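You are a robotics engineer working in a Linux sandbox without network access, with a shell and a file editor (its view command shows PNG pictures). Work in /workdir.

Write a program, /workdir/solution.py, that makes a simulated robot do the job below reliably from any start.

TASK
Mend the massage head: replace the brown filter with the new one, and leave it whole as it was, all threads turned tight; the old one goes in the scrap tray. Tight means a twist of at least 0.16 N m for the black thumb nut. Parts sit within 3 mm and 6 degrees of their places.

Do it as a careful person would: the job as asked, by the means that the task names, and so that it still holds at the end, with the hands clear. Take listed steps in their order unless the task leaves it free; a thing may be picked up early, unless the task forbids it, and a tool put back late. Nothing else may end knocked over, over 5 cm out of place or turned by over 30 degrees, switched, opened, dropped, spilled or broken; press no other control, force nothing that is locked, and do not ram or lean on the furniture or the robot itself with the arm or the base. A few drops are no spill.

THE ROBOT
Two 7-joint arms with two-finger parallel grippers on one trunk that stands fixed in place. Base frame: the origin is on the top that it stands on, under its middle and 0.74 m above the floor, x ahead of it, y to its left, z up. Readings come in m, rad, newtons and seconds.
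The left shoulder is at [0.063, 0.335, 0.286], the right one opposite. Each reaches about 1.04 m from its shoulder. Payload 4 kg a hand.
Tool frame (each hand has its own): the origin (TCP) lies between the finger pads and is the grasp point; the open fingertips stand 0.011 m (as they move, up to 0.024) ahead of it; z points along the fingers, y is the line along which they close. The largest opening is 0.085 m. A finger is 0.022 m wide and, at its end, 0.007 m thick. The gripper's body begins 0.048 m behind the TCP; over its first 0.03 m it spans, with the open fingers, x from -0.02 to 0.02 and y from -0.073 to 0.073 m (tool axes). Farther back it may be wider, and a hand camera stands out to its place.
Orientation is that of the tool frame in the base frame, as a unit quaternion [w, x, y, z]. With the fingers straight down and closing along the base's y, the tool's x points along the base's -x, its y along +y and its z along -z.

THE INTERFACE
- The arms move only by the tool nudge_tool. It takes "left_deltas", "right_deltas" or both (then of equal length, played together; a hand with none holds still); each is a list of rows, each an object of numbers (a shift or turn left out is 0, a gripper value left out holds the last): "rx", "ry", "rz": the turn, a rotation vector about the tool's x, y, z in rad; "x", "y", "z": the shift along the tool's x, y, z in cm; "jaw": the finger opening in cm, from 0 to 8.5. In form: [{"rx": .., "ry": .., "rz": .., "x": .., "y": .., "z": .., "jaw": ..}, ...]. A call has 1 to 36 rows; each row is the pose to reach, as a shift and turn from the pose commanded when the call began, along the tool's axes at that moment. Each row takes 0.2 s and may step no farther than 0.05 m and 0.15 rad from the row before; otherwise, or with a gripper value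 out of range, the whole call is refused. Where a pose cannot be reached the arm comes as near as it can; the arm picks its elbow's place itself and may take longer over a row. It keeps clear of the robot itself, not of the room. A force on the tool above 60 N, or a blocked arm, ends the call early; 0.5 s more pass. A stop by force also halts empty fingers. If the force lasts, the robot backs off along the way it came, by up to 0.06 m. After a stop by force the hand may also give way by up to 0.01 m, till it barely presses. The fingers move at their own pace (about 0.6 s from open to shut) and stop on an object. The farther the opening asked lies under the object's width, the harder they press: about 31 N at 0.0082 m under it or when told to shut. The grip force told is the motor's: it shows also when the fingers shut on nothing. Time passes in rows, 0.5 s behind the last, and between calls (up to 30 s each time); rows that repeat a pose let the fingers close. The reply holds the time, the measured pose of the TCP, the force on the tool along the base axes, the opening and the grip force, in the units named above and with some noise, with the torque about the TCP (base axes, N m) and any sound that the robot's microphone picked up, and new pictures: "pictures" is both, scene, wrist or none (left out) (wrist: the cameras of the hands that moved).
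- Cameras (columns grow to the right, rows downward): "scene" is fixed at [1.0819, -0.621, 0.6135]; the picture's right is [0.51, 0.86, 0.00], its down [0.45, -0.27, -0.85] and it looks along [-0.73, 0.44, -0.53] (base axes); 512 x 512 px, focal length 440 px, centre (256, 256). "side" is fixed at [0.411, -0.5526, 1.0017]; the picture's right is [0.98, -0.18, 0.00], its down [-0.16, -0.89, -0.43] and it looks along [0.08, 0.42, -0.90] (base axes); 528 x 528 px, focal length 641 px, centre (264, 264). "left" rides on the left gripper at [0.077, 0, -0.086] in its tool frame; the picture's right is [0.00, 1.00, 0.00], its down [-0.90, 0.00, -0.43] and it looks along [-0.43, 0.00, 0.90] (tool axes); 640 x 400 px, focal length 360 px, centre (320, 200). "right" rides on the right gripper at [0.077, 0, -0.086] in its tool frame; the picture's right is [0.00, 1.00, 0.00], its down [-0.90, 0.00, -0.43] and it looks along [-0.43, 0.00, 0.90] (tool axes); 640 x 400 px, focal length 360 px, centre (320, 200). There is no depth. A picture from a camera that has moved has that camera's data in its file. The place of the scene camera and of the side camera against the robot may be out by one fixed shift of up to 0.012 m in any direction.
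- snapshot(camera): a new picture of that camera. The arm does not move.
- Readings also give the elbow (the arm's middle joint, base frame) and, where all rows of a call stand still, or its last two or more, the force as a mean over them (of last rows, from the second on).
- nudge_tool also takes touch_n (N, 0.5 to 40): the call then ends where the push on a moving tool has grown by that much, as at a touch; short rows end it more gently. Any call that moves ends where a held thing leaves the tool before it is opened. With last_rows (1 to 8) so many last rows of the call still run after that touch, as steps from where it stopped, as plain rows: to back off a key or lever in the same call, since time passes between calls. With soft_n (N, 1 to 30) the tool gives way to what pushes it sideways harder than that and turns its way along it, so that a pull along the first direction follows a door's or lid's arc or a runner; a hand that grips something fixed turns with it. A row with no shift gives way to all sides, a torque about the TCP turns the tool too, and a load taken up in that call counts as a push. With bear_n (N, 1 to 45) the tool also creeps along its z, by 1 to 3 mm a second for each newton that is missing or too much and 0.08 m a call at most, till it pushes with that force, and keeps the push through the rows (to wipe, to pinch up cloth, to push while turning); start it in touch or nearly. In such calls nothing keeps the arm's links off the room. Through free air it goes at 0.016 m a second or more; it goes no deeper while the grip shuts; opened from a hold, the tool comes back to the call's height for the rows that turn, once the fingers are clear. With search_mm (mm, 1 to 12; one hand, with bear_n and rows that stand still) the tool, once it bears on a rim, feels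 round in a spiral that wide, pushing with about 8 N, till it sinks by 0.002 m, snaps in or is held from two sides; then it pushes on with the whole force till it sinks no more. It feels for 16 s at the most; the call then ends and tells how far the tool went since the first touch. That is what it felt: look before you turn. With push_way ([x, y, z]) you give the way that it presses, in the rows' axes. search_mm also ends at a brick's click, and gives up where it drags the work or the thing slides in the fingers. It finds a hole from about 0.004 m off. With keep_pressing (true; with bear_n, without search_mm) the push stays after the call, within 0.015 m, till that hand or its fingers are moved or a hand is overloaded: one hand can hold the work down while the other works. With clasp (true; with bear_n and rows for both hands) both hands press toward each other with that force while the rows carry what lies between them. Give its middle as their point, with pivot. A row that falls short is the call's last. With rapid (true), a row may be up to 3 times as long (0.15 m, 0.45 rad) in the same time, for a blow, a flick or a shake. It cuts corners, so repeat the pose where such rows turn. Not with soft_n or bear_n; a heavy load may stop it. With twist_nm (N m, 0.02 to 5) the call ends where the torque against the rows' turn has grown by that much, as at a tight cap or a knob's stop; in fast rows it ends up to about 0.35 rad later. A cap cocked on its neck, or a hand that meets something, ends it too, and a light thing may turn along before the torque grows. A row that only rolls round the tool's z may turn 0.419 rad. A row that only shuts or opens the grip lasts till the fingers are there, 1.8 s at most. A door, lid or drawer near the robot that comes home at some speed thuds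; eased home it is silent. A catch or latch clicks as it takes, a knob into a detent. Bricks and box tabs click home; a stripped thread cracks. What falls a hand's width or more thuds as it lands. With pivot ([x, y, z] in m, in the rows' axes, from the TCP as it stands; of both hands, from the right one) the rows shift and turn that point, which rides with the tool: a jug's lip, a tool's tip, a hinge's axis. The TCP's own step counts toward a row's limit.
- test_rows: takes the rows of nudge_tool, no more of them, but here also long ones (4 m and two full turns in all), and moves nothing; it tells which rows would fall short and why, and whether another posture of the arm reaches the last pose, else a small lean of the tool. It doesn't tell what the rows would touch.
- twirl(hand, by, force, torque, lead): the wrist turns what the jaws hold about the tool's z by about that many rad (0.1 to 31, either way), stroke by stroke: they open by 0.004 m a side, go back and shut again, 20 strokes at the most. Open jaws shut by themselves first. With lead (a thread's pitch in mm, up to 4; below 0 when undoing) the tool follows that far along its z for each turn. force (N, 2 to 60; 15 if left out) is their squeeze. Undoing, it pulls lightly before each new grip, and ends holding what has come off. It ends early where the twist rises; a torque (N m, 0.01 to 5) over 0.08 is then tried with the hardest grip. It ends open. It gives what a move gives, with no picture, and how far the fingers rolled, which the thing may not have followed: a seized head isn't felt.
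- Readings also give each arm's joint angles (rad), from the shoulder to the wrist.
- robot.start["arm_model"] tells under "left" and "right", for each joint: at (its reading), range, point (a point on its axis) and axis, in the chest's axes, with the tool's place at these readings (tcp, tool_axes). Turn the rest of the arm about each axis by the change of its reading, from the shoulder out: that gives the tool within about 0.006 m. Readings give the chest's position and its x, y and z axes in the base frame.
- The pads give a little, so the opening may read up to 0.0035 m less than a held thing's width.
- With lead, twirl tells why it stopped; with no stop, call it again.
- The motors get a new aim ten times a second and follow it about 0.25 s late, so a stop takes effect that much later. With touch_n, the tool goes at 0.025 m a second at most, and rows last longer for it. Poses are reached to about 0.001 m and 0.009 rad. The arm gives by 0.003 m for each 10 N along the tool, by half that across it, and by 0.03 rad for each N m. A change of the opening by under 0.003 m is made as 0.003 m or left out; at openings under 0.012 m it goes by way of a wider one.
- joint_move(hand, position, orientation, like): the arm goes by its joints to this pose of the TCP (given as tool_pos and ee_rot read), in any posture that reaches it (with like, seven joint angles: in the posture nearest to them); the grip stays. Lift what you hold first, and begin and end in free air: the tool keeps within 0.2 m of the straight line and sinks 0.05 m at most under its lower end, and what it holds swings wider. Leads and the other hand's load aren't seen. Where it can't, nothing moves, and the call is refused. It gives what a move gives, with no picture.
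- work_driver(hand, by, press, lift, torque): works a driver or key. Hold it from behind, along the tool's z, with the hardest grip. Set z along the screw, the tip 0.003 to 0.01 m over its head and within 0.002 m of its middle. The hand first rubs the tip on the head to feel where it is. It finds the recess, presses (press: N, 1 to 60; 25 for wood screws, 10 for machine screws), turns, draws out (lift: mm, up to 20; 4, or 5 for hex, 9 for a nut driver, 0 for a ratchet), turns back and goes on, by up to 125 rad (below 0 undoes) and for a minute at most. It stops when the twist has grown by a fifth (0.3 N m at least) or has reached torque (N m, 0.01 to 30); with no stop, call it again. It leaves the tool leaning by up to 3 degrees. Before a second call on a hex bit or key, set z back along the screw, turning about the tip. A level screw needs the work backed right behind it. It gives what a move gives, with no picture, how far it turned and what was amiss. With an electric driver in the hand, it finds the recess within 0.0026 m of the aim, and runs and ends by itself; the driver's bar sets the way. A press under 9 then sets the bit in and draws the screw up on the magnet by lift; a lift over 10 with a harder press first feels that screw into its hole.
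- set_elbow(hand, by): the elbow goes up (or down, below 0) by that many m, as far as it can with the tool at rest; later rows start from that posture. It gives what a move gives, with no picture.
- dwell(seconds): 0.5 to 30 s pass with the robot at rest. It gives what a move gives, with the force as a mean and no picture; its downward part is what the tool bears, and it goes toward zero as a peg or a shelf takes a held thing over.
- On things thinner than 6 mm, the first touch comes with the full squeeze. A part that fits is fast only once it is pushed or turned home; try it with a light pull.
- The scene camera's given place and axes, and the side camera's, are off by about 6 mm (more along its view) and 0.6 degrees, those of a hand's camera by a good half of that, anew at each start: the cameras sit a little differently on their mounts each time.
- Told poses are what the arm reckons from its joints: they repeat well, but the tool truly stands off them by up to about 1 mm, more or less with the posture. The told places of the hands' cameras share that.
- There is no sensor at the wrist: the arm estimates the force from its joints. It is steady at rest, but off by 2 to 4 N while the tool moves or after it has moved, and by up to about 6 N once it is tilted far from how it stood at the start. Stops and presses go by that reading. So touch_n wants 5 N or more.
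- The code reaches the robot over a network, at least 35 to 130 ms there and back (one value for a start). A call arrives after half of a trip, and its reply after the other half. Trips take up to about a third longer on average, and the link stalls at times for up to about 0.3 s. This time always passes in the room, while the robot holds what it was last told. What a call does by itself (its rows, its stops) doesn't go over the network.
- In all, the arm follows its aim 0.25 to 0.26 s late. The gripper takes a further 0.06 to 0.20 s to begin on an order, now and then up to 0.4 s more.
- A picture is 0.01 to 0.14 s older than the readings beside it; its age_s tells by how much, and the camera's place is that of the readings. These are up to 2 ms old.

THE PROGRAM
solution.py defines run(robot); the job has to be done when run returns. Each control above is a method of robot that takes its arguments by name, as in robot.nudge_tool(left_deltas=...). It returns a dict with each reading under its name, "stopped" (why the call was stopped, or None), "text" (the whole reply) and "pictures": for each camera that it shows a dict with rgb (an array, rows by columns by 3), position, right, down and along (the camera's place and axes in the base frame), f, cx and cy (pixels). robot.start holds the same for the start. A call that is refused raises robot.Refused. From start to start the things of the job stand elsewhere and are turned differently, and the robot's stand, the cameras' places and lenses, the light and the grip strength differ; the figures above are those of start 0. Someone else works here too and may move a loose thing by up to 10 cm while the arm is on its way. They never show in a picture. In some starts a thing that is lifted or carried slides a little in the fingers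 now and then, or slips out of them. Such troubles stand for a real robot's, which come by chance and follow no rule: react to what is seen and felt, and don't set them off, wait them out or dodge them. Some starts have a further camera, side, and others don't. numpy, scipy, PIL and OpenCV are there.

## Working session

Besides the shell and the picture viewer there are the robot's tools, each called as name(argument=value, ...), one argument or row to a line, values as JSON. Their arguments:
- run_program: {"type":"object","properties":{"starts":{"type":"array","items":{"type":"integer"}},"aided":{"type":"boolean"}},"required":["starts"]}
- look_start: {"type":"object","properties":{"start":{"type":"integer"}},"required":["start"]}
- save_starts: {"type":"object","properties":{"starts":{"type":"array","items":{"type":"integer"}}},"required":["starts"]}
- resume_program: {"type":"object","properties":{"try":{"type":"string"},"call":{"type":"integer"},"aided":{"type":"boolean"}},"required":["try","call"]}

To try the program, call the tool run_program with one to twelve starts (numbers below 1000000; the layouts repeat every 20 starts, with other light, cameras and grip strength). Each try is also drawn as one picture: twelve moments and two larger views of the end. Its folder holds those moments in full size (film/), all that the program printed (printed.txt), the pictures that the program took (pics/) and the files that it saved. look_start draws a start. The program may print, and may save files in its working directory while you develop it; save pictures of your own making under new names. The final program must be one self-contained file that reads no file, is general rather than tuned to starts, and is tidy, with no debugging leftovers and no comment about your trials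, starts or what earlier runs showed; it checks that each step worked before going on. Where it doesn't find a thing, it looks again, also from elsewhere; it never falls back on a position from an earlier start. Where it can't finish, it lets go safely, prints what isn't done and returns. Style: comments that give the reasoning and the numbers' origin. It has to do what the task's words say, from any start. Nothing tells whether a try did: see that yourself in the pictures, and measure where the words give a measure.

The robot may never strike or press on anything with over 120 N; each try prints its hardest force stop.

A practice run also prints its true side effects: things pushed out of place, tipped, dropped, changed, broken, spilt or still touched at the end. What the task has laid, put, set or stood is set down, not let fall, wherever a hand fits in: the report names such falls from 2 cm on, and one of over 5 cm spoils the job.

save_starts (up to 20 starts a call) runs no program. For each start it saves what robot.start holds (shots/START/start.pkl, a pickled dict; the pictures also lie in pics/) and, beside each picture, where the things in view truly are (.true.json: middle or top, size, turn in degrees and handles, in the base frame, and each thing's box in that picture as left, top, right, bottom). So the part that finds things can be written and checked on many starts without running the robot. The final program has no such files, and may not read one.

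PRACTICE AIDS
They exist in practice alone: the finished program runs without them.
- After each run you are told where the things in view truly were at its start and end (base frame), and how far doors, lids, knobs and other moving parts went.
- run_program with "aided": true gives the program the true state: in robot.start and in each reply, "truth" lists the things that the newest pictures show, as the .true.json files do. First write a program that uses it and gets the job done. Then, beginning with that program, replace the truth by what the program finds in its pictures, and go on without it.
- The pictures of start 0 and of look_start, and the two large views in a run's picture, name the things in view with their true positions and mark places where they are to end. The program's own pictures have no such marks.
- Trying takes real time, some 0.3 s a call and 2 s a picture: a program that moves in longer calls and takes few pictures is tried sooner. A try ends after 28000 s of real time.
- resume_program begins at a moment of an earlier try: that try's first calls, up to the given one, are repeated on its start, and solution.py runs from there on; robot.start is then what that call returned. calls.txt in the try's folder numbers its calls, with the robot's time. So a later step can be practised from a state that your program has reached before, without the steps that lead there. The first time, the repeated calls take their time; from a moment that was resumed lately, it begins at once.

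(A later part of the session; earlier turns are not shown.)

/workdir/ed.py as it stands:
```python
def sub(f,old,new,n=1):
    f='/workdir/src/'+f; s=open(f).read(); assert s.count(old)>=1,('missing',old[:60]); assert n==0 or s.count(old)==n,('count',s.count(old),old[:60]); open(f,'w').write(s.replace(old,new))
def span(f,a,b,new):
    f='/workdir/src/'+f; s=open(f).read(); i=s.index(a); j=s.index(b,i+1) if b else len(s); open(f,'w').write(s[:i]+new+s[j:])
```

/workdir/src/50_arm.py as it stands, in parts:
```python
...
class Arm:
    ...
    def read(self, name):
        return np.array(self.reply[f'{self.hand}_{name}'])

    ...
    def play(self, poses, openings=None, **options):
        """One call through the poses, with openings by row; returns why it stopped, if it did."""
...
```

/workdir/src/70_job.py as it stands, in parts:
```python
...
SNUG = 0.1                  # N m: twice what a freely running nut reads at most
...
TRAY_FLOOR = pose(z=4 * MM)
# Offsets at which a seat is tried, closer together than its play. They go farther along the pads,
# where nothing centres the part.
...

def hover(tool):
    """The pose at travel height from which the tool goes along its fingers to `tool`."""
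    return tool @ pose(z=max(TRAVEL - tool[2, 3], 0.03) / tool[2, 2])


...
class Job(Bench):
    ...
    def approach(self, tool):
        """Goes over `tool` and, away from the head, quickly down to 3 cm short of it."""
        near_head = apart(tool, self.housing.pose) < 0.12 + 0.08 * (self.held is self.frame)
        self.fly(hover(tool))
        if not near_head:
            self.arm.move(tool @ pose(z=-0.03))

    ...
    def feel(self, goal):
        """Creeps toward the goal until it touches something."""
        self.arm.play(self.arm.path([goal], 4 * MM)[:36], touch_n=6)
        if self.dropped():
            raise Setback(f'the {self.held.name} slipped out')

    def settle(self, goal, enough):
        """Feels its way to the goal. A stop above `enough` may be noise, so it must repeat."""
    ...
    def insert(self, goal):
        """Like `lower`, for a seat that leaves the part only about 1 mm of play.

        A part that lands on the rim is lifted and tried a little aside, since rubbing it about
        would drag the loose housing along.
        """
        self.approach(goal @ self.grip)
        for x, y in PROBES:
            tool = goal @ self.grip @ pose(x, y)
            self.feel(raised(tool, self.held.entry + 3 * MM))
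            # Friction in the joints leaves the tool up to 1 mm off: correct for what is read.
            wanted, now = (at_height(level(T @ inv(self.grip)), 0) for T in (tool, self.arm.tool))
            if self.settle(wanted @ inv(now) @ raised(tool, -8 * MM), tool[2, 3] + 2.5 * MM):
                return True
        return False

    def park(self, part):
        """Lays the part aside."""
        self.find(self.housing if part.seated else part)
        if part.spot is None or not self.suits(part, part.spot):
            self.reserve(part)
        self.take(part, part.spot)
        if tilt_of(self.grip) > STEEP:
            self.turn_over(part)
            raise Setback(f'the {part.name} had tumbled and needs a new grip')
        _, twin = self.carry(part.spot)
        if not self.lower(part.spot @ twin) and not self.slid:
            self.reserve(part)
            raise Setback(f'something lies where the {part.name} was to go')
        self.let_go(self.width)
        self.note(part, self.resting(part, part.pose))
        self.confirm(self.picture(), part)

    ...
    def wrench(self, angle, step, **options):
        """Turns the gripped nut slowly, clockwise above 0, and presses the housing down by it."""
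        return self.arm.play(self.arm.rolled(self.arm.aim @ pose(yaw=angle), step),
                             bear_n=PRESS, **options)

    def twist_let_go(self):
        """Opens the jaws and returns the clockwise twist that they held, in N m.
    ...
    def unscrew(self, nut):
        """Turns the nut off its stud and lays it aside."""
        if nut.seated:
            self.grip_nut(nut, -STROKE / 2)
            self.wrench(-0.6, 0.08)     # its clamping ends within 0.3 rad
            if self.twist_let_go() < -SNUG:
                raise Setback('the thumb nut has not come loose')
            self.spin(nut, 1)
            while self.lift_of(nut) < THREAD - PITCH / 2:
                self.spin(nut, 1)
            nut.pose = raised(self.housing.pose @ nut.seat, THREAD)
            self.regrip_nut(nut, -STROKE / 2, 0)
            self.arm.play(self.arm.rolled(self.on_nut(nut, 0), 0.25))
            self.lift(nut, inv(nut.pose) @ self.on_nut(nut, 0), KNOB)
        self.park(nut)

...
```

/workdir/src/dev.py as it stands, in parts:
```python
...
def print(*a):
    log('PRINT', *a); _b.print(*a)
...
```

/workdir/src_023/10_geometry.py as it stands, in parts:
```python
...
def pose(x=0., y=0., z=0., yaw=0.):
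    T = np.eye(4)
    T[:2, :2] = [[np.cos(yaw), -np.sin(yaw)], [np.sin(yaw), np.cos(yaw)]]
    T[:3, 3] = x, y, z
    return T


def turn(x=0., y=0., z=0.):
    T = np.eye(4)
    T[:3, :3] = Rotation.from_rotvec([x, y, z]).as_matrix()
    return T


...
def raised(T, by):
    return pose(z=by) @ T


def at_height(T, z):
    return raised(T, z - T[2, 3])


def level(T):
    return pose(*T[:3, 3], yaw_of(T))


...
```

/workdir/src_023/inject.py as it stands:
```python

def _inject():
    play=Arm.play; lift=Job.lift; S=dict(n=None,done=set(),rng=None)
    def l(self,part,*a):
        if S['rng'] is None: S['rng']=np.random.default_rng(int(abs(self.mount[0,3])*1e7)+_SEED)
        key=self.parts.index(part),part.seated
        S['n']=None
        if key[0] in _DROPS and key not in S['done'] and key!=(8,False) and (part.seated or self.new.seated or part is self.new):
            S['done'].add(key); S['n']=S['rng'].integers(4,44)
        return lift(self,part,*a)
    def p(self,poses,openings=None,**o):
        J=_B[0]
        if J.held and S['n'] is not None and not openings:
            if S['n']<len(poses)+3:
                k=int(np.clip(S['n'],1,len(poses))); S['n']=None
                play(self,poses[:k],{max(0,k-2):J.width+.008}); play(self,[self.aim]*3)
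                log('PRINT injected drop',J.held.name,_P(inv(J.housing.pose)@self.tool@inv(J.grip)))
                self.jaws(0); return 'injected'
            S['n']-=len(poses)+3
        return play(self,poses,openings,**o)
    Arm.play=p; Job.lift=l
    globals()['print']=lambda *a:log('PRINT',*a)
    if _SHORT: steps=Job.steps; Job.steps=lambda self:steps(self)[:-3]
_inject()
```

resume_program(
  try="024_start91",
  call=23,
  aided=true,
)

```text
start 91: the program ran to its end; ended at 120 s after 25 calls; force stops 1, the hardest at 60 N; side effects: mh nut0 is still touched; picture: runs/027_start91/film.png
truly, at the start (base frame, m): massage head middle [0.381, -0.237, 0.043], turned 2.0 degrees; new filter middle [0.163, -0.195, 0.019], turned 86.0 degrees; green roller middle [0.357, -0.251, 0.055], turned 2.0 degrees; green roller middle [0.405, -0.249, 0.055], turned 2.0 degrees; grey sealing frame middle [0.381, -0.25, 0.069], turned 2.0 degrees; black thumb nut middle [0.311, -0.253, 0.075], turned 2.0 degrees; black thumb nut middle [0.451, -0.247, 0.075], turned 2.0 degrees; brown filter middle [0.381, -0.25, 0.027], turned 2.0 degrees; scrap tray top [0.607, -0.16, 0.012], turned 2.0 degrees; service board middle [0.419, -0.213, 0.004], turned 2.0 degrees; scrap tray middle [0.607, -0.16, 0.019], turned 2.0 degrees; service leaflet middle [0.504, 0.264, 0.133], turned -5.0 degrees
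truly, at the end (base frame, m): massage head middle [0.382, -0.24, 0.043], turned 0.0 degrees; new filter middle [0.164, -0.195, 0.019], turned 86.0 degrees; green roller middle [0.358, -0.252, 0.054], turned 0.0 degrees; green roller middle [0.406, -0.252, 0.054], turned 0.0 degrees; grey sealing frame middle [0.382, -0.253, 0.069], turned 0.0 degrees; black thumb nut middle [0.312, -0.253, 0.075], turned 87.0 degrees; black thumb nut middle [0.452, -0.252, 0.075], turned 0.0 degrees; brown filter middle [0.382, -0.253, 0.027], turned 0.0 degrees; scrap tray top [0.607, -0.159, 0.012], turned 2.0 degrees; service board middle [0.42, -0.212, 0.004], turned 2.0 degrees; scrap tray middle [0.607, -0.159, 0.019], turned 2.0 degrees; service leaflet middle [0.504, 0.264, 0.133], turned -5.0 degrees; card terminal one button middle [0.683, 0.588, 0.164], slid to -0.0 (shut 0.0, open 0.002); card terminal middle [0.67, 0.61, 0.16], turned 90.0 degrees; card terminal two button middle [0.683, 0.61, 0.164], slid to -0.0 (shut 0.0, open 0.002); card terminal four button middle [0.706, 0.588, 0.164], slid to -0.0 (shut 0.0, open 0.002)
truly, parts that move: card terminal one button slides from 0 (shut) to 2 (open) mm: -0 at the start, -0 to -0 on the way, -0 at the end; card terminal two button slides from 0 (shut) to 2 (open) mm: -0 at the start, -0 to -0 on the way, -0 at the end; card terminal four button slides from 0 (shut) to 2 (open) mm: -0 at the start, -0 to -0 on the way, -0 at the end
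[0.3109, -0.2524, 0.0923] [1.0, 0.9, 0.1] [0.01, 0.27, 0.04] 0.026 -2.342 [0.311, -0.253, 0.078] 91.0 0.0 stopped in row 4 (right hand): the force on the tool passed its limit at 60 N (the reading
[0.31, -0.2529, 0.0896] [-3.3, 0.8, 9.3] [-0.13, 0.19, 0.01] 0.026 -2.334 [0.31, -0.253, 0.075] 91.0 0.0 
[0.3103, -0.2529, 0.0896] [-5.3, 1.0, 9.7] [-0.12, 0.02, 0.0] 0.026 -2.314 [0.31, -0.253, 0.075] 90.0 0.0 
[0.3104, -0.2527, 0.0896] [-3.8, 3.3, 9.4] [-0.21, 0.11, 0.06] 0.026 -2.304 [0.311, -0.253, 0.075] 90.0 0.0 
[0.3106, -0.2526, 0.0895] [-2.2, 0.2, 8.6] [-0.07, 0.14, 0.11] 0.0255 -2.283 [0.311, -0.253, 0.075] 89.0 0.0 
[0.3108, -0.2525, 0.0894] [-2.7, 0.7, 9.7] [-0.27, 0.09, 0.05] 0.0255 -2.26 [0.311, -0.253, 0.075] 89.0 0.0 
[0.311, -0.2523, 0.0892] [-2.0, -0.6, 7.6] [0.13, 0.18, 0.03] 0.0255 -2.243 [0.311, -0.253, 0.075] 88.0 0.0 
[0.3111, -0.2523, 0.0892] [-3.2, -0.3, 9.2] [0.0, 0.14, 0.08] 0.0255 -2.225 [0.311, -0.253, 0.075] 88.0 0.0 
[0.3112, -0.2522, 0.0891] [-3.4, -0.3, 7.9] [0.03, -0.04, 0.1] 0.0255 -2.211 [0.311, -0.253, 0.075] 88.0 0.0 
[0.3114, -0.2522, 0.0891] [-1.6, 1.1, 9.3] [-0.14, 0.37, 0.01] 0.0255 -2.196 [0.311, -0.253, 0.075] 87.0 0.0 
[0.3115, -0.2522, 0.0891] [-1.1, 1.5, 8.0] [-0.02, 0.01, -0.05] 0.0255 -2.187 [0.312, -0.253, 0.075] 87.0 0.0 
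[0.3116, -0.2523, 0.0891] [-1.2, 1.1, 8.0] [0.03, 0.08, 0.04] 0.0255 -2.173 [0.312, -0.253, 0.075] 87.0 0.0 
[0.3116, -0.2524, 0.0891] [-2.1, 0.8, 9.3] [-0.28, 0.15, 0.07] 0.0255 -2.159 [0.312, -0.253, 0.075] 87.0 0.0
```

```bash
cd /workdir && cat > solution.py <<'E'
import numpy as np
def run(robot):
    def show(r):
        n=[t for t in r['truth'] if 'nut' in t['name'] and 'centre' in t][0];h=[t for t in r['truth'] if 'massage' in t['name'] and 'centre' in t][0]
        print(r['clock'],r['right_tool_pos'],r['right_force'],r['right_moment'],r['right_grip_width'],r['right_joint angles'][6],n['centre'],n['yaw'],h['yaw'],(r['stopped'] or '')[:90])
    show(robot.nudge_tool(right_deltas=[dict(rz=-0.06*k) for k in range(9)],bear_n=9))
E
```

```text
(no output)
```

resume_program(
  try="024_start91",
  call=23,
  aided=true,
)

```text
start 91: the program ran to its end; ended at 63 s after 1 calls; force stops 1, the hardest at 60 N; side effects: mh nut0 is still touched; picture: runs/028_start91/film.png
truly, at the start (base frame, m): massage head middle [0.381, -0.237, 0.043], turned 2.0 degrees; new filter middle [0.163, -0.195, 0.019], turned 86.0 degrees; green roller middle [0.357, -0.251, 0.055], turned 2.0 degrees; green roller middle [0.405, -0.249, 0.055], turned 2.0 degrees; grey sealing frame middle [0.381, -0.25, 0.069], turned 2.0 degrees; black thumb nut middle [0.311, -0.253, 0.075], turned 2.0 degrees; black thumb nut middle [0.451, -0.247, 0.075], turned 2.0 degrees; brown filter middle [0.381, -0.25, 0.027], turned 2.0 degrees; scrap tray top [0.607, -0.16, 0.012], turned 2.0 degrees; service board middle [0.419, -0.213, 0.004], turned 2.0 degrees; scrap tray middle [0.607, -0.16, 0.019], turned 2.0 degrees; service leaflet middle [0.504,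 0.264, 0.133], turned -5.0 degrees
truly, at the end (base frame, m): massage head middle [0.38, -0.239, 0.045], turned 0.0 degrees; new filter middle [0.163, -0.195, 0.019], turned 86.0 degrees; green roller middle [0.357, -0.253, 0.057], turned 0.0 degrees; green roller middle [0.405, -0.253, 0.056], turned 0.0 degrees; grey sealing frame middle [0.381, -0.252, 0.071], turned 0.0 degrees; black thumb nut middle [0.311, -0.253, 0.078], turned 77.0 degrees; black thumb nut middle [0.451, -0.252, 0.075], turned 1.0 degrees; brown filter middle [0.38, -0.253, 0.029], turned 2.0 degrees; scrap tray top [0.607, -0.16, 0.012], turned 2.0 degrees; service board middle [0.419, -0.213, 0.004], turned 2.0 degrees; scrap tray middle [0.607, -0.16, 0.019], turned 2.0 degrees; service leaflet middle [0.504, 0.264, 0.133], turned -5.0 degrees; card terminal one button middle [0.683, 0.588, 0.164], slid to -0.0 (shut 0.0, open 0.002); card terminal middle [0.67, 0.61, 0.16], turned 90.0 degrees; card terminal two button middle [0.683, 0.61, 0.164], slid to -0.0 (shut 0.0, open 0.002); card terminal four button middle [0.706, 0.588, 0.164], slid to -0.0 (shut 0.0, open 0.002)
truly, parts that move: card terminal one button slides from 0 (shut) to 2 (open) mm: -0 at the start, -0 to -0 on the way, -0 at the end; card terminal two button slides from 0 (shut) to 2 (open) mm: -0 at the start, -0 to -0 on the way, -0 at the end; card terminal four button slides from 0 (shut) to 2 (open) mm: -0 at the start, -0 to -0 on the way, -0 at the end
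62.6 [0.3107, -0.2525, 0.0922] [-0.3, 0.7, 0.3] [-0.05, 0.26, 0.01] 0.0265 -2.354 [0.311, -0.253, 0.078] 77.0 0.0 stopped in row 4 (right hand): the force on the tool passed its limit at 60 N (the reading
```

```bash
cd /workdir && ls runs/028_start91/film runs/025_start91/film; cat > solution.py <<'E'
import numpy as np
def run(robot):
    def show(r):
        n=[t for t in r['truth'] if 'nut' in t['name'] and 'centre' in t][0];h=[t for t in r['truth'] if 'massage' in t['name'] and 'centre' in t][0]
        print(r['clock'],r['right_tool_pos'],r['right_force'],r['right_moment'],r['right_grip_width'],r['right_joint angles'][6],n['centre'],n['yaw'],h['yaw'],(r['stopped'] or '')[:90])
    show(robot.nudge_tool(right_deltas=[dict(rz=-0.075*k) for k in range(9)]))
E
```

```text
runs/025_start91/film:
00_0s.png
01_6s.png
02_6s.png
03_15s.png
04_22s.png
05_29s.png
06_29s.png
07_35s.png
08_55s.png
09_61s.png
10_61s.png
11_63s.png

runs/028_start91/film:
00_60s.png
01_60s.png
02_60s.png
03_60s.png
04_60s.png
05_60s.png
06_63s.png
07_63s.png
08_63s.png
09_63s.png
10_63s.png
11_63s.png
```

resume_program(
  try="024_start91",
  call=23,
  aided=true,
)

```text
start 91: the program ran to its end; ended at 64 s after 1 calls; force stops 0; side effects: mh nut0 is still touched; picture: runs/029_start91/film.png
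truly, at the start (base frame, m): massage head middle [0.381, -0.237, 0.043], turned 2.0 degrees; new filter middle [0.163, -0.195, 0.019], turned 86.0 degrees; green roller middle [0.357, -0.251, 0.055], turned 2.0 degrees; green roller middle [0.405, -0.249, 0.055], turned 2.0 degrees; grey sealing frame middle [0.381, -0.25, 0.069], turned 2.0 degrees; black thumb nut middle [0.311, -0.253, 0.075], turned 2.0 degrees; black thumb nut middle [0.451, -0.247, 0.075], turned 2.0 degrees; brown filter middle [0.381, -0.25, 0.027], turned 2.0 degrees; scrap tray top [0.607, -0.16, 0.012], turned 2.0 degrees; service board middle [0.419, -0.213, 0.004], turned 2.0 degrees; scrap tray middle [0.607, -0.16, 0.019], turned 2.0 degrees; service leaflet middle [0.504, 0.264, 0.133], turned -5.0 degrees
truly, at the end (base frame, m): massage head middle [0.381, -0.237, 0.043], turned 2.0 degrees; new filter middle [0.163, -0.195, 0.019], turned 86.0 degrees; green roller middle [0.358, -0.251, 0.054], turned 2.0 degrees; green roller middle [0.406, -0.249, 0.054], turned 2.0 degrees; grey sealing frame middle [0.381, -0.25, 0.069], turned 2.0 degrees; black thumb nut middle [0.311, -0.253, 0.075], turned 37.0 degrees; black thumb nut middle [0.451, -0.247, 0.075], turned 2.0 degrees; brown filter middle [0.381, -0.25, 0.027], turned 2.0 degrees; scrap tray top [0.607, -0.159, 0.012], turned 2.0 degrees; service board middle [0.419, -0.213, 0.004], turned 2.0 degrees; scrap tray middle [0.607, -0.159, 0.019], turned 2.0 degrees; service leaflet middle [0.504, 0.264, 0.133], turned -5.0 degrees; card terminal one button middle [0.683, 0.588, 0.164], slid to -0.0 (shut 0.0, open 0.002); card terminal middle [0.67, 0.61, 0.16], turned 90.0 degrees; card terminal two button middle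 [0.683, 0.61, 0.164], slid to -0.0 (shut 0.0, open 0.002); card terminal four button middle [0.706, 0.588, 0.164], slid to -0.0 (shut 0.0, open 0.002)
truly, parts that move: card terminal one button slides from 0 (shut) to 2 (open) mm: -0 at the start, -0 to -0 on the way, -0 at the end; card terminal two button slides from 0 (shut) to 2 (open) mm: -0 at the start, -0 to -0 on the way, -0 at the end; card terminal four button slides from 0 (shut) to 2 (open) mm: -0 at the start, -0 to -0 on the way, -0 at the end
63.7 [0.3112, -0.2527, 0.0943] [-0.5, 0.9, 0.7] [-0.03, 0.07, 0.04] 0.0265 -1.932 [0.311, -0.253, 0.075] 37.0 2.0
```

```bash
cd /workdir && sed -i 's/^    show(robot.*/    show(robot.nudge_tool(right_deltas=[{}]*4+[dict(rz=-0.075*k) for k in range(9)],bear_n=9))/' solution.py
```

```text
(no output)
```

resume_program(
  try="024_start91",
  call=23,
  aided=true,
)

```text
start 91: the program ran to its end; ended at 63 s after 1 calls; force stops 1, the hardest at 60 N; side effects: mh nut0 is still touched; picture: runs/030_start91/film.png
truly, at the start (base frame, m): massage head middle [0.381, -0.237, 0.043], turned 2.0 degrees; new filter middle [0.163, -0.195, 0.019], turned 86.0 degrees; green roller middle [0.357, -0.251, 0.055], turned 2.0 degrees; green roller middle [0.405, -0.249, 0.055], turned 2.0 degrees; grey sealing frame middle [0.381, -0.25, 0.069], turned 2.0 degrees; black thumb nut middle [0.311, -0.253, 0.075], turned 2.0 degrees; black thumb nut middle [0.451, -0.247, 0.075], turned 2.0 degrees; brown filter middle [0.381, -0.25, 0.027], turned 2.0 degrees; scrap tray top [0.607, -0.16, 0.012], turned 2.0 degrees; service board middle [0.419, -0.213, 0.004], turned 2.0 degrees; scrap tray middle [0.607, -0.16, 0.019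], turned 2.0 degrees; service leaflet middle [0.504, 0.264, 0.133], turned -5.0 degrees
truly, at the end (base frame, m): massage head middle [0.38, -0.239, 0.044], turned 1.0 degrees; new filter middle [0.163, -0.195, 0.019], turned 86.0 degrees; green roller middle [0.356, -0.252, 0.056], turned 0.0 degrees; green roller middle [0.405, -0.251, 0.055], turned 1.0 degrees; grey sealing frame middle [0.381, -0.252, 0.07], turned 1.0 degrees; black thumb nut middle [0.311, -0.253, 0.077], turned 80.0 degrees; black thumb nut middle [0.451, -0.25, 0.075], turned 1.0 degrees; brown filter middle [0.378, -0.253, 0.032], turned 1.0 degrees; scrap tray top [0.607, -0.159, 0.012], turned 2.0 degrees; service board middle [0.419, -0.213, 0.004], turned 2.0 degrees; scrap tray middle [0.607, -0.159, 0.019], turned 2.0 degrees; service leaflet middle [0.504, 0.264, 0.133], turned -5.0 degrees; card terminal one button middle [0.683, 0.588, 0.164], slid to -0.0 (shut 0.0, open 0.002); card terminal middle [0.67, 0.61, 0.16], turned 90.0 degrees; card terminal two button middle [0.683, 0.61, 0.164], slid to -0.0 (shut 0.0, open 0.002); card terminal four button middle [0.706, 0.588, 0.164], slid to -0.0 (shut 0.0, open 0.002)
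truly, parts that move: card terminal one button slides from 0 (shut) to 2 (open) mm: -0 at the start, -0 to -0 on the way, -0 at the end; card terminal two button slides from 0 (shut) to 2 (open) mm: -0 at the start, -0 to -0 on the way, -0 at the end; card terminal four button slides from 0 (shut) to 2 (open) mm: -0 at the start, -0 to -0 on the way, -0 at the end
63.4 [0.3106, -0.2526, 0.0922] [-0.2, 0.5, 0.0] [0.05, 0.26, 0.12] 0.0265 -2.351 [0.311, -0.253, 0.077] 80.0 1.0 stopped in row 8 (right hand): the force on the tool passed its limit at 60 N (the reading
```

```bash
cd /workdir && ./ll runs/024_start99 160 212 130 | grep -v "^>>" | sed -E 's/ Mz [-0-9.]+//; s/ j7 [-0-9.]+//; s/stopped in row [0-9]+ \(\w+ hand\): //'; awk '/^160 /,/^200 /' runs/024_start99/log.txt | grep "T new\|T mass"
```

```text
160 426.5 8 6 p [0.3082 -0.2186 0.042] F [-0.3 0.0 0.6] w 0.0235 0.0
161 427.7 1 p [0.3082 -0.2187 0.0421] F [-0.2 -0.1 0.5] w 0.0119 31.5
162 428.6 2 p [0.3086 -0.2186 0.0484] F [0.3 -0.2 -0.8] w 0.0119 30.3
163 429.8 3 p [0.309 -0.2189 0.0627] F [0.0 -0.1 -0.7] w 0.0119 30.3
164 431.2 4 p [0.3082 -0.2195 0.1355] F [0.9 0.5 -0.9] w 0.0119 31.1
165 434.5 14 p [0.4678 -0.2418 0.1343] F [-1.4 0.2 -0.2] w 0.0119 31.1
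 FIT new filter [468.1 -241.3 100.2 178.3 0.3] 0.75 moved [-0.4 0.2 0 -0 0.]
 FIT new filter [468.8 -217.7 97.2 178.2 12.5] 0.54 moved [-0.4 -23.5 -3.1 -0.2 12.6]
<< slid False
 FIT massage head [468.2 -240.6 8 178.1 0.] 0.89 moved [-0.1 0.2 0 -0.1 0.]
167 437.2 3 p [0.4664 -0.2422 0.1346] F [-0.8 0.0 -0.3] w 0.0119 30.4
168 441.6 19 6 p [0.4662 -0.2416 0.0596] F [0.3 -0.2 0.4] w 0.0119 30.8
169 442.8 5 6 p [0.466 -0.2415 0.056] F [0.5 -0.6 0.3] w 0.0119 31.0 touch
170 443.9 4 6 p [0.4664 -0.2416 0.0554] F [-0.1 -0.8 1.0] w 0.0119 30.9 touch
171 444.9 2 6 p [0.4656 -0.2398 0.0599] F [-0.4 -0.6 0.0] w 0.0119 31.2
172 446.2 5 6 p [0.4658 -0.24 0.0558] F [0.2 0.7 1.1] w 0.0119 30.7 touch
173 447.2 4 6 p [0.4659 -0.2402 0.0557] F [-0.9 -0.3 1.0] w 0.0119 30.6 touch
174 448.2 2 6 p [0.4665 -0.242 0.0602] F [-0.4 0.0 -0.7] w 0.0119 30.7
175 449.4 5 6 p [0.4674 -0.2428 0.0566] F [-0.3 -0.8 0.6] w 0.0119 30.8 touch
176 450.5 4 6 p [0.4672 -0.2424 0.0566] F [-0.5 -0.7 1.1] w 0.0119 30.7 touch
177 451.3 1 6 p [0.4667 -0.241 0.0594] F [0.0 -0.5 -0.2] w 0.0119 30.7
178 452.4 5 6 p [0.4666 -0.241 0.0562] F [0.3 -0.3 0.7] w 0.0119 31.0 touch
179 453.4 4 6 p [0.467 -0.241 0.0557] F [0.4 -0.1 -0.1] w 0.0119 30.8 touch
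180 454.4 2 6 p [0.4648 -0.2417 0.0603] F [0.8 0.3 -0.9] w 0.0119 30.5
181 455.6 5 6 p [0.4655 -0.2415 0.0555] F [1.3 0.1 0.5] w 0.0119 30.8 touch
182 456.7 4 6 p [0.4654 -0.2419 0.0554] F [1.5 -0.7 0.6] w 0.0119 30.6 touch
183 457.7 2 6 p [0.4666 -0.2414 0.0601] F [0.4 -0.7 -0.4] w 0.0119 30.7
184 458.9 5 6 p [0.4674 -0.2424 0.0561] F [0.6 0.0 -0.5] w 0.0119 30.8 touch
185 459.9 4 6 p [0.467 -0.2421 0.0564] F [0.8 0.1 -0.1] w 0.0119 30.8 touch
186 460.9 2 6 p [0.4651 -0.241 0.0597] F [0.9 -0.6 -0.7] w 0.0119 30.9
187 462.1 5 6 p [0.4654 -0.241 0.056] F [0.8 -0.1 -0.8] w 0.0119 31.0 touch
188 463.2 4 6 p [0.4664 -0.2399 0.0557] F [-0.1 -0.1 -0.2] w 0.0119 30.6 touch
189 464.1 2 6 p [0.4653 -0.2396 0.06] F [-0.1 0.0 -0.6] w 0.0119 31.1
190 465.3 5 6 p [0.4658 -0.2395 0.0568] F [0.6 0.4 0.0] w 0.0119 30.6 touch
191 466.4 4 6 p [0.4664 -0.2389 0.0565] F [0.9 -0.6 0.1] w 0.0119 31.0 touch
192 467.4 2 6 p [0.4648 -0.2437 0.0596] F [1.1 0.4 -0.3] w 0.0119 31.0
193 468.6 5 6 p [0.4665 -0.2441 0.0561] F [0.2 0.3 0.9] w 0.0119 30.7 touch
194 469.7 4 6 p [0.4662 -0.2439 0.0561] F [0.0 -0.1 0.4] w 0.0119 31.1 touch
<< insert False
PRINT offset new filter [1.6 0.3] calls 28 False
PRINT Setback: the new filter does not go in.
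195 471.8 8 p [0.4656 -0.2434 0.1352] F [1.5 -0.2 -1.1] w 0.0119 30.1
<< spot [490.2 -62.9 0 173.5 0.]
196 474.9 12 p [0.4898 -0.0626 0.1341] F [0.6 0.5 0.4] w 0.0119 30.5
 FIT new filter [490.1 -63 100 173.5 0.3] 0.87 moved [0.1 0.7 0 -0 0.]
 FIT new filter [490 -63.2 100.9 173.7 3.1] 0.92 moved [0.1 0.8 0.9 0.2 2.8]
<< slid True
198 476.9 3 p [0.4898 -0.0628 0.1341] F [0.4 0.3 0.3] w 0.0119 30.9
199 477.9 2 p [0.4898 -0.0623 0.0638] F [0.9 -0.9 -0.2] w 0.0119 31.4
200 480.5 10 6 p [0.4898 -0.0627 0.0332] F [0.4 -0.6 0.8] w 0.0119 30.7 touch
<< lower True
201 481.4 1 p [0.4898 -0.0628 0.0331] F [0.6 -0.4 -0.1] w 0.0241 0.0
202 483.2 6 p [0.4903 -0.0621 0.1358] F [0.1 -0.2 0.0] w 0.0241 0.1
 FIT new filter [489.3 -62.7 -0 173.6 0.] 0.86 moved [0.8 -0.4 0 0.2 0.]
204 484.6 3 p [0.4895 -0.0628 0.1353] F [0.2 -0.3 -0.5] w 0.0241 0.1
 FIT new filter [489.8 -62.5 -0 173.8 0.] 0.87 moved [-0.4 -0.2 0 0.2 0.]
206 485.9 3 p [0.4894 -0.0628 0.1352] F [0.3 -0.5 -0.5] w 0.0241 0.0
207 486.8 2 p [0.4902 -0.0619 0.0646] F [1.0 -1.0 0.2] w 0.0241 0.1
208 489.0 8 6 p [0.4896 -0.0625 0.0341] F [0.2 0.5 0.7] w 0.0241 0.0
209 490.1 1 p [0.4895 -0.0627 0.0339] F [0.3 0.3 0.9] w 0.0119 31.2
210 491.1 2 p [0.4898 -0.0624 0.0403] F [0.4 -0.1 -0.7] w 0.0119 30.7
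211 492.2 3 p [0.4896 -0.062 0.0541] F [-0.1 -0.4 0.3] w 0.0119 30.5
212 493.8 5 p [0.4897 -0.0621 0.1356] F [-0.4 0.0 0.1] w 0.0119 31.0
      T new filter (0.31, -0.218, 0.025) -93.0 0
      T new filter (0.31, -0.219, 0.039) -93.0 0
      T new filter (0.309, -0.219, 0.112) -93.0 0
      T new filter (0.468, -0.241, 0.111) -2.0 0
      T new filter (0.468, -0.241, 0.112) -2.0 0
   FIT new filter [ 468.1 -241.3  100.2  178.3    0.3] 0.75 moved [-0.4  0.2  0.  -0.   0. ] cpu 0.02
   FIT new filter [ 468.8 -217.7   97.2  178.2   12.5] 0.54 moved [ -0.4 -23.5  -3.1  -0.2  12.6] cpu 1.05
   FIT massage head [ 468.2 -240.6    8.   178.1    0. ] 0.89 moved [-0.1  0.2  0.  -0.1  0. ] cpu 0.35
      T new filter (0.467, -0.241, 0.112) -2.0 0
      T new filter (0.467, -0.241, 0.037) -2.0 0
      T new filter (0.466, -0.241, 0.033) -2.0 2
      T new filter (0.467, -0.241, 0.033) -2.0 2
      T new filter (0.466, -0.239, 0.037) -2.0 1
      T new filter (0.466, -0.239, 0.033) -2.0 2
      T new filter (0.467, -0.239, 0.033) -2.0 2
      T new filter (0.467, -0.241, 0.038) -1.0 2
      T new filter (0.468, -0.242, 0.034) -2.0 0
      T new filter (0.467, -0.24, 0.037) -2.0 0
      T new filter (0.467, -0.24, 0.034) -2.0 0
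      T new filter (0.468, -0.24, 0.033) -2.0 1
      T new filter (0.466, -0.241, 0.038) -2.0 1
      T new filter (0.467, -0.241, 0.038) -2.0 2
      T new filter (0.468, -0.242, 0.034) -2.0 1
      T new filter (0.468, -0.241, 0.034) -2.0 1
      T new filter (0.466, -0.24, 0.037) -2.0 1
      T new filter (0.466, -0.24, 0.034) -2.0 1
      T new filter (0.467, -0.239, 0.033) -2.0 1
      T new filter (0.466, -0.239, 0.038) -2.0 1
      T new filter (0.466, -0.239, 0.035) -2.0 1
      T new filter (0.467, -0.238, 0.034) -2.0 0
      T new filter (0.465, -0.243, 0.037) -2.0 0
      T new filter (0.467, -0.243, 0.034) -2.0 0
      T new filter (0.466, -0.243, 0.113) -2.0 0
      T new filter (0.49, -0.062, 0.112) -6.0 0
   FIT new filter [490.1 -63.  100.  173.5   0.3] 0.87 moved [ 0.1  0.7  0.  -0.   0. ] cpu 0.01
   FIT new filter [490.  -63.2 100.9 173.7   3.1] 0.92 moved [0.1 0.8 0.9 0.2 2.8] cpu 0.79
      T new filter (0.491, -0.062, 0.042) -6.0 0
```

```bash
cd /workdir && ./ll runs/024_start82 250 328 130 | grep -v "^>>" | sed -E 's/ Mz [-0-9.]+//; s/ j7 [-0-9.]+//; s/stopped in row [0-9]+ \(\w+ hand\): //; s/ F \[[^]]*\]//' | awk '!/^(28[6-9]|29[0-9]|30[0-3]|26[3-5]|27[0-3]|31[0-9]|32[0-1]) /'; awk '/^250 /,/^310 /' runs/024_start82/log.txt | awk '/^[0-9]+ /{n=$1} /  T grey|  T mass/{printf "%s:%s ", n, substr($0,index($0,"("))}' | tr -d ',' | sed 's/0\.//g' 
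```

```text
250 547.5 2 p [0.588 -0.3158 0.0672] w 0.0204 0.0
251 549.6 8 6 p [0.5879 -0.3163 0.0368] w 0.0204 0.0
252 550.8 1 p [0.5879 -0.3163 0.037] w 0.008 32.9
253 551.7 2 p [0.5875 -0.3163 0.0429] w 0.008 32.5
254 552.9 3 p [0.5877 -0.3163 0.0573] w 0.008 33.0
255 554.2 4 p [0.5884 -0.3159 0.1348] w 0.008 32.3
256 557.2 12 p [0.4073 -0.2728 0.1355] w 0.008 32.7
 FIT frame [401.7 -232.7 106.5 9.2 0.2] 0.65 moved [0.7 -0.5 0 0.1 0.]
 FIT frame [401.2 -231.8 104.5 9.2 0.5] 0.89 moved [0.3 0.4 -2 0.1 0.3]
<< slid True
258 564.4 12 p [0.5862 -0.3155 0.1339] w 0.008 33.2
 FIT frame [588.2 -274.2 102.6 -1.9 0.5] 0.87 moved [-0 0.1 -0 -0 0.]
 FIT frame [588.3 -274.4 103 -2 0.5] 0.88 moved [0 -0.1 0.4 -0.1 0.1]
<< slid True
260 570.0 3 p [0.586 -0.3155 0.1341] w 0.008 32.5
261 570.9 2 p [0.5864 -0.3158 0.0679] w 0.008 32.7
262 573.6 10 6 p [0.5868 -0.3159 0.0383] w 0.008 32.8 touch
<< lower True
 FIT frame [588.8 -275.4 8 -1.9 0.] 0.92 moved [0.3 -0.9 0 -0 0.]
266 577.9 3 p [0.587 -0.3167 0.1345] w 0.02 0.0
 FIT frame [588.7 -275.3 8 -1.9 0.] 0.93 moved [-0.1 0.1 0 -0 0.]
268 579.3 3 p [0.587 -0.3166 0.1346] w 0.02 0.0
269 580.2 2 p [0.5871 -0.3163 0.0669] w 0.02 0.1
274 587.0 4 p [0.5864 -0.3167 0.1347] w 0.008 32.9
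275 590.0 12 p [0.4063 -0.2727 0.1344] w 0.008 32.4
 FIT frame [400.2 -232.1 104.9 8.7 0.1] 0.87 moved [-0.1 0.1 0 -0.1 0.]
 FIT frame [400 -231.9 103.8 8.8 0.2] 0.88 moved [-0.3 0.4 -1.1 0.1 0.2]
<< slid False
 FIT massage head [401 -232.6 8 8.8 0.] 0.7 moved [0 -0 0 -0 0.]
 FIT massage head [401 -232.6 8 8.8 0.] 0.71 moved [0 0 0 -0 0.]
 FIT massage head [401 -232.6 8 8.8 0.] 0.7 moved [0 0 0 0 0.]
277 594.0 3 p [0.4071 -0.2743 0.134] w 0.008 32.2
278 595.9 7 6 p [0.4068 -0.2739 0.1096] w 0.008 32.8
279 597.8 8 6 p [0.4076 -0.2742 0.0949] w 0.008 32.9 touch
280 598.8 4 6 p [0.4076 -0.2742 0.0949] w 0.008 32.8 touch
281 600.1 4 6 p [0.4078 -0.2746 0.1103] w 0.008 33.0
282 601.9 8 6 p [0.4086 -0.275 0.0957] w 0.008 32.7 touch
283 602.8 4 6 p [0.4084 -0.2747 0.095] w 0.008 32.9 touch
284 604.2 4 6 p [0.4077 -0.2753 0.1111] w 0.008 32.7
285 606.0 8 6 p [0.4077 -0.2756 0.0949] w 0.008 33.0 touch
304 632.5 4 6 p [0.4067 -0.2746 0.0948] w 0.008 33.3 touch
<< insert False
PRINT offset frame [0.4 -1.6] calls 28 False
PRINT Setback: the frame does not go in.
305 634.1 5 p [0.4058 -0.2748 0.1353] w 0.008 33.3
306 637.0 12 p [0.5858 -0.3173 0.1337] w 0.008 32.4
 FIT frame [587.5 -275.9 104.2 -2.1 0.5] 0.52 moved [0.4 0.3 -0 -0.1 0.]
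 FIT frame [586.6 -276.1 98.5 -2.1 1.1] 0.89 moved [-0.5 0.2 -5.7 -0.1 0.6]
<< slid True
308 642.8 3 p [0.5856 -0.3172 0.1339] w 0.008 32.7
309 643.9 2 p [0.5858 -0.3175 0.072] w 0.008 32.4
<< lower True
 FIT frame [586.8 -276 8 -2.1 0.] 0.92 moved [0.1 -0.6 0 0 0.]
 FIT frame [587.2 -275.9 8 -2.1 0.] 0.93 moved [0.4 0.1 0 -0 0.]
322 659.6 4 p [0.586 -0.3175 0.1353] w 0.008 32.2
323 662.6 12 p [0.4078 -0.2725 0.1351] w 0.008 32.4
 FIT frame [401.4 -231.5 105.6 8.5 0.2] 0.88 moved [-0 0.4 0 -0 0.]
 FIT frame [401.2 -231.4 104.7 8.6 0.1] 0.9 moved [-0.2 0.6 -0.9 0.1 0.1]
<< slid False
 FIT massage head [401.5 -234.1 8 8.8 0.] 0.76 moved [0.3 -1.6 0 0 0.]
 FIT massage head [401.5 -234.2 8 8.8 0.] 0.76 moved [0 -0 0 0 0.]
 FIT massage head [401.5 -234.2 8 8.8 0.] 0.76 moved [0 -0 0 0 0.]
325 669.1 3 p [0.4087 -0.2745 0.1348] w 0.008 32.9
326 671.0 7 6 p [0.4086 -0.2744 0.1105] w 0.008 32.8
327 673.2 8 6 p [0.4079 -0.2748 0.0894] w 0.008 33.2 touch
<< insert True
PRINT offset frame [-0 -0.] calls 3 True
328 674.2 1 p [0.4079 -0.2748 0.0893] w 0.02 0.0
252:(59 -275 017) -2.0 0 253:(589 -276 023) -2.0 0 254:(59 -276 037) -2.0 0 255:(59 -275 113) -2.0 0 258:(588 -275 112) -2.0 1 260:(588 -275 113) -2.0 1 261:(588 -275 046) -2.0 0 262:(589 -275 017) -2.0 0 272:(588 -275 023) -2.0 0 273:(588 -275 037) -2.0 0 274:(588 -276 115) -2.0 0 275:(4 -232 114) 9.0 0 277:(401 -234 114) 9.0 0 278:(401 -234 083) 9.0 0 281:(402 -234 084) 9.0 0 282:(402 -234 07) 9.0 1 284:(402 -235 085) 9.0 0 285:(401 -235 069) 9.0 0 288:(402 -235 069) 9.0 0 290:(401 -234 085) 9.0 0 293:(401 -235 084) 9.0 0 296:(401 -234 085) 9.0 1 299:(403 -234 084) 9.0 0 300:(403 -234 069) 9.0 0 302:(401 -235 084) 9.0 1 305:(4 -234 11) 9.0 0 306:(587 -276 108) -2.0 1 308:(587 -276 108) -2.0 0 309:(588 -277 046) -2.0 0 
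```

```bash
cd /workdir && cat > tmp/e.py <<'E'
from ed import *
span('70_job.py','        self.approach(goal @ self.grip)\n        for x, y in PROBES','    def park(self','''        arm, entry = self.arm, self.held.entry
        self.approach(goal @ self.grip)
        for distance, angle in PROBES:
            tool = goal @ self.grip @ pose(distance * np.cos(angle), distance * np.sin(angle))
            self.feel(raised(tool, entry + 3 * MM))
            # Friction in the joints leaves the tool up to 1 mm off: correct for what is read.
            wanted, now = (at_height(level(T @ inv(self.grip)), 0) for T in (tool, arm.tool))
            if self.settle(wanted @ inv(now) @ raised(tool, -8 * MM), tool[2, 3] + 2.5 * MM):
                return True
            if abs(arm.tool[2, 3] - tool[2, 3] - entry) > 3 * MM:   # not the rim that stops it
                break
        return False

''')
span('70_job.py','# Offsets at which a seat','\n\ndef hover','''# Where a seat is tried, as distance and direction: a honeycomb about as fine as the parts' play.
PROBES = [(0, 0), *((distance * MM, first + k * PI / 3)
                    for distance, first in ((1.3, 0), (2.25, PI / 6)) for k in (0, 3, 1, 4, 2, 5))]
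''')
sub('70_job.py','''            self.wrench(-0.6, 0.08)     # its clamping ends within 0.3 rad
            if self.twist_let_go() < -SNUG:''','''            # Its clamping ends within half of this turn.
            if self.wrench(-0.6, 0.08) or self.twist_let_go() < -SNUG:''')
E
./py tmp/e.py && (cat src/[1-7]0_*.py src/dev.py; echo "_DROPS={3,4,5};_SEED=0;_SHORT=False;_OFF=0"; cat src/inject.py) > solution.py && python3 -m py_compile solution.py && echo ok
```

```text
ok
```

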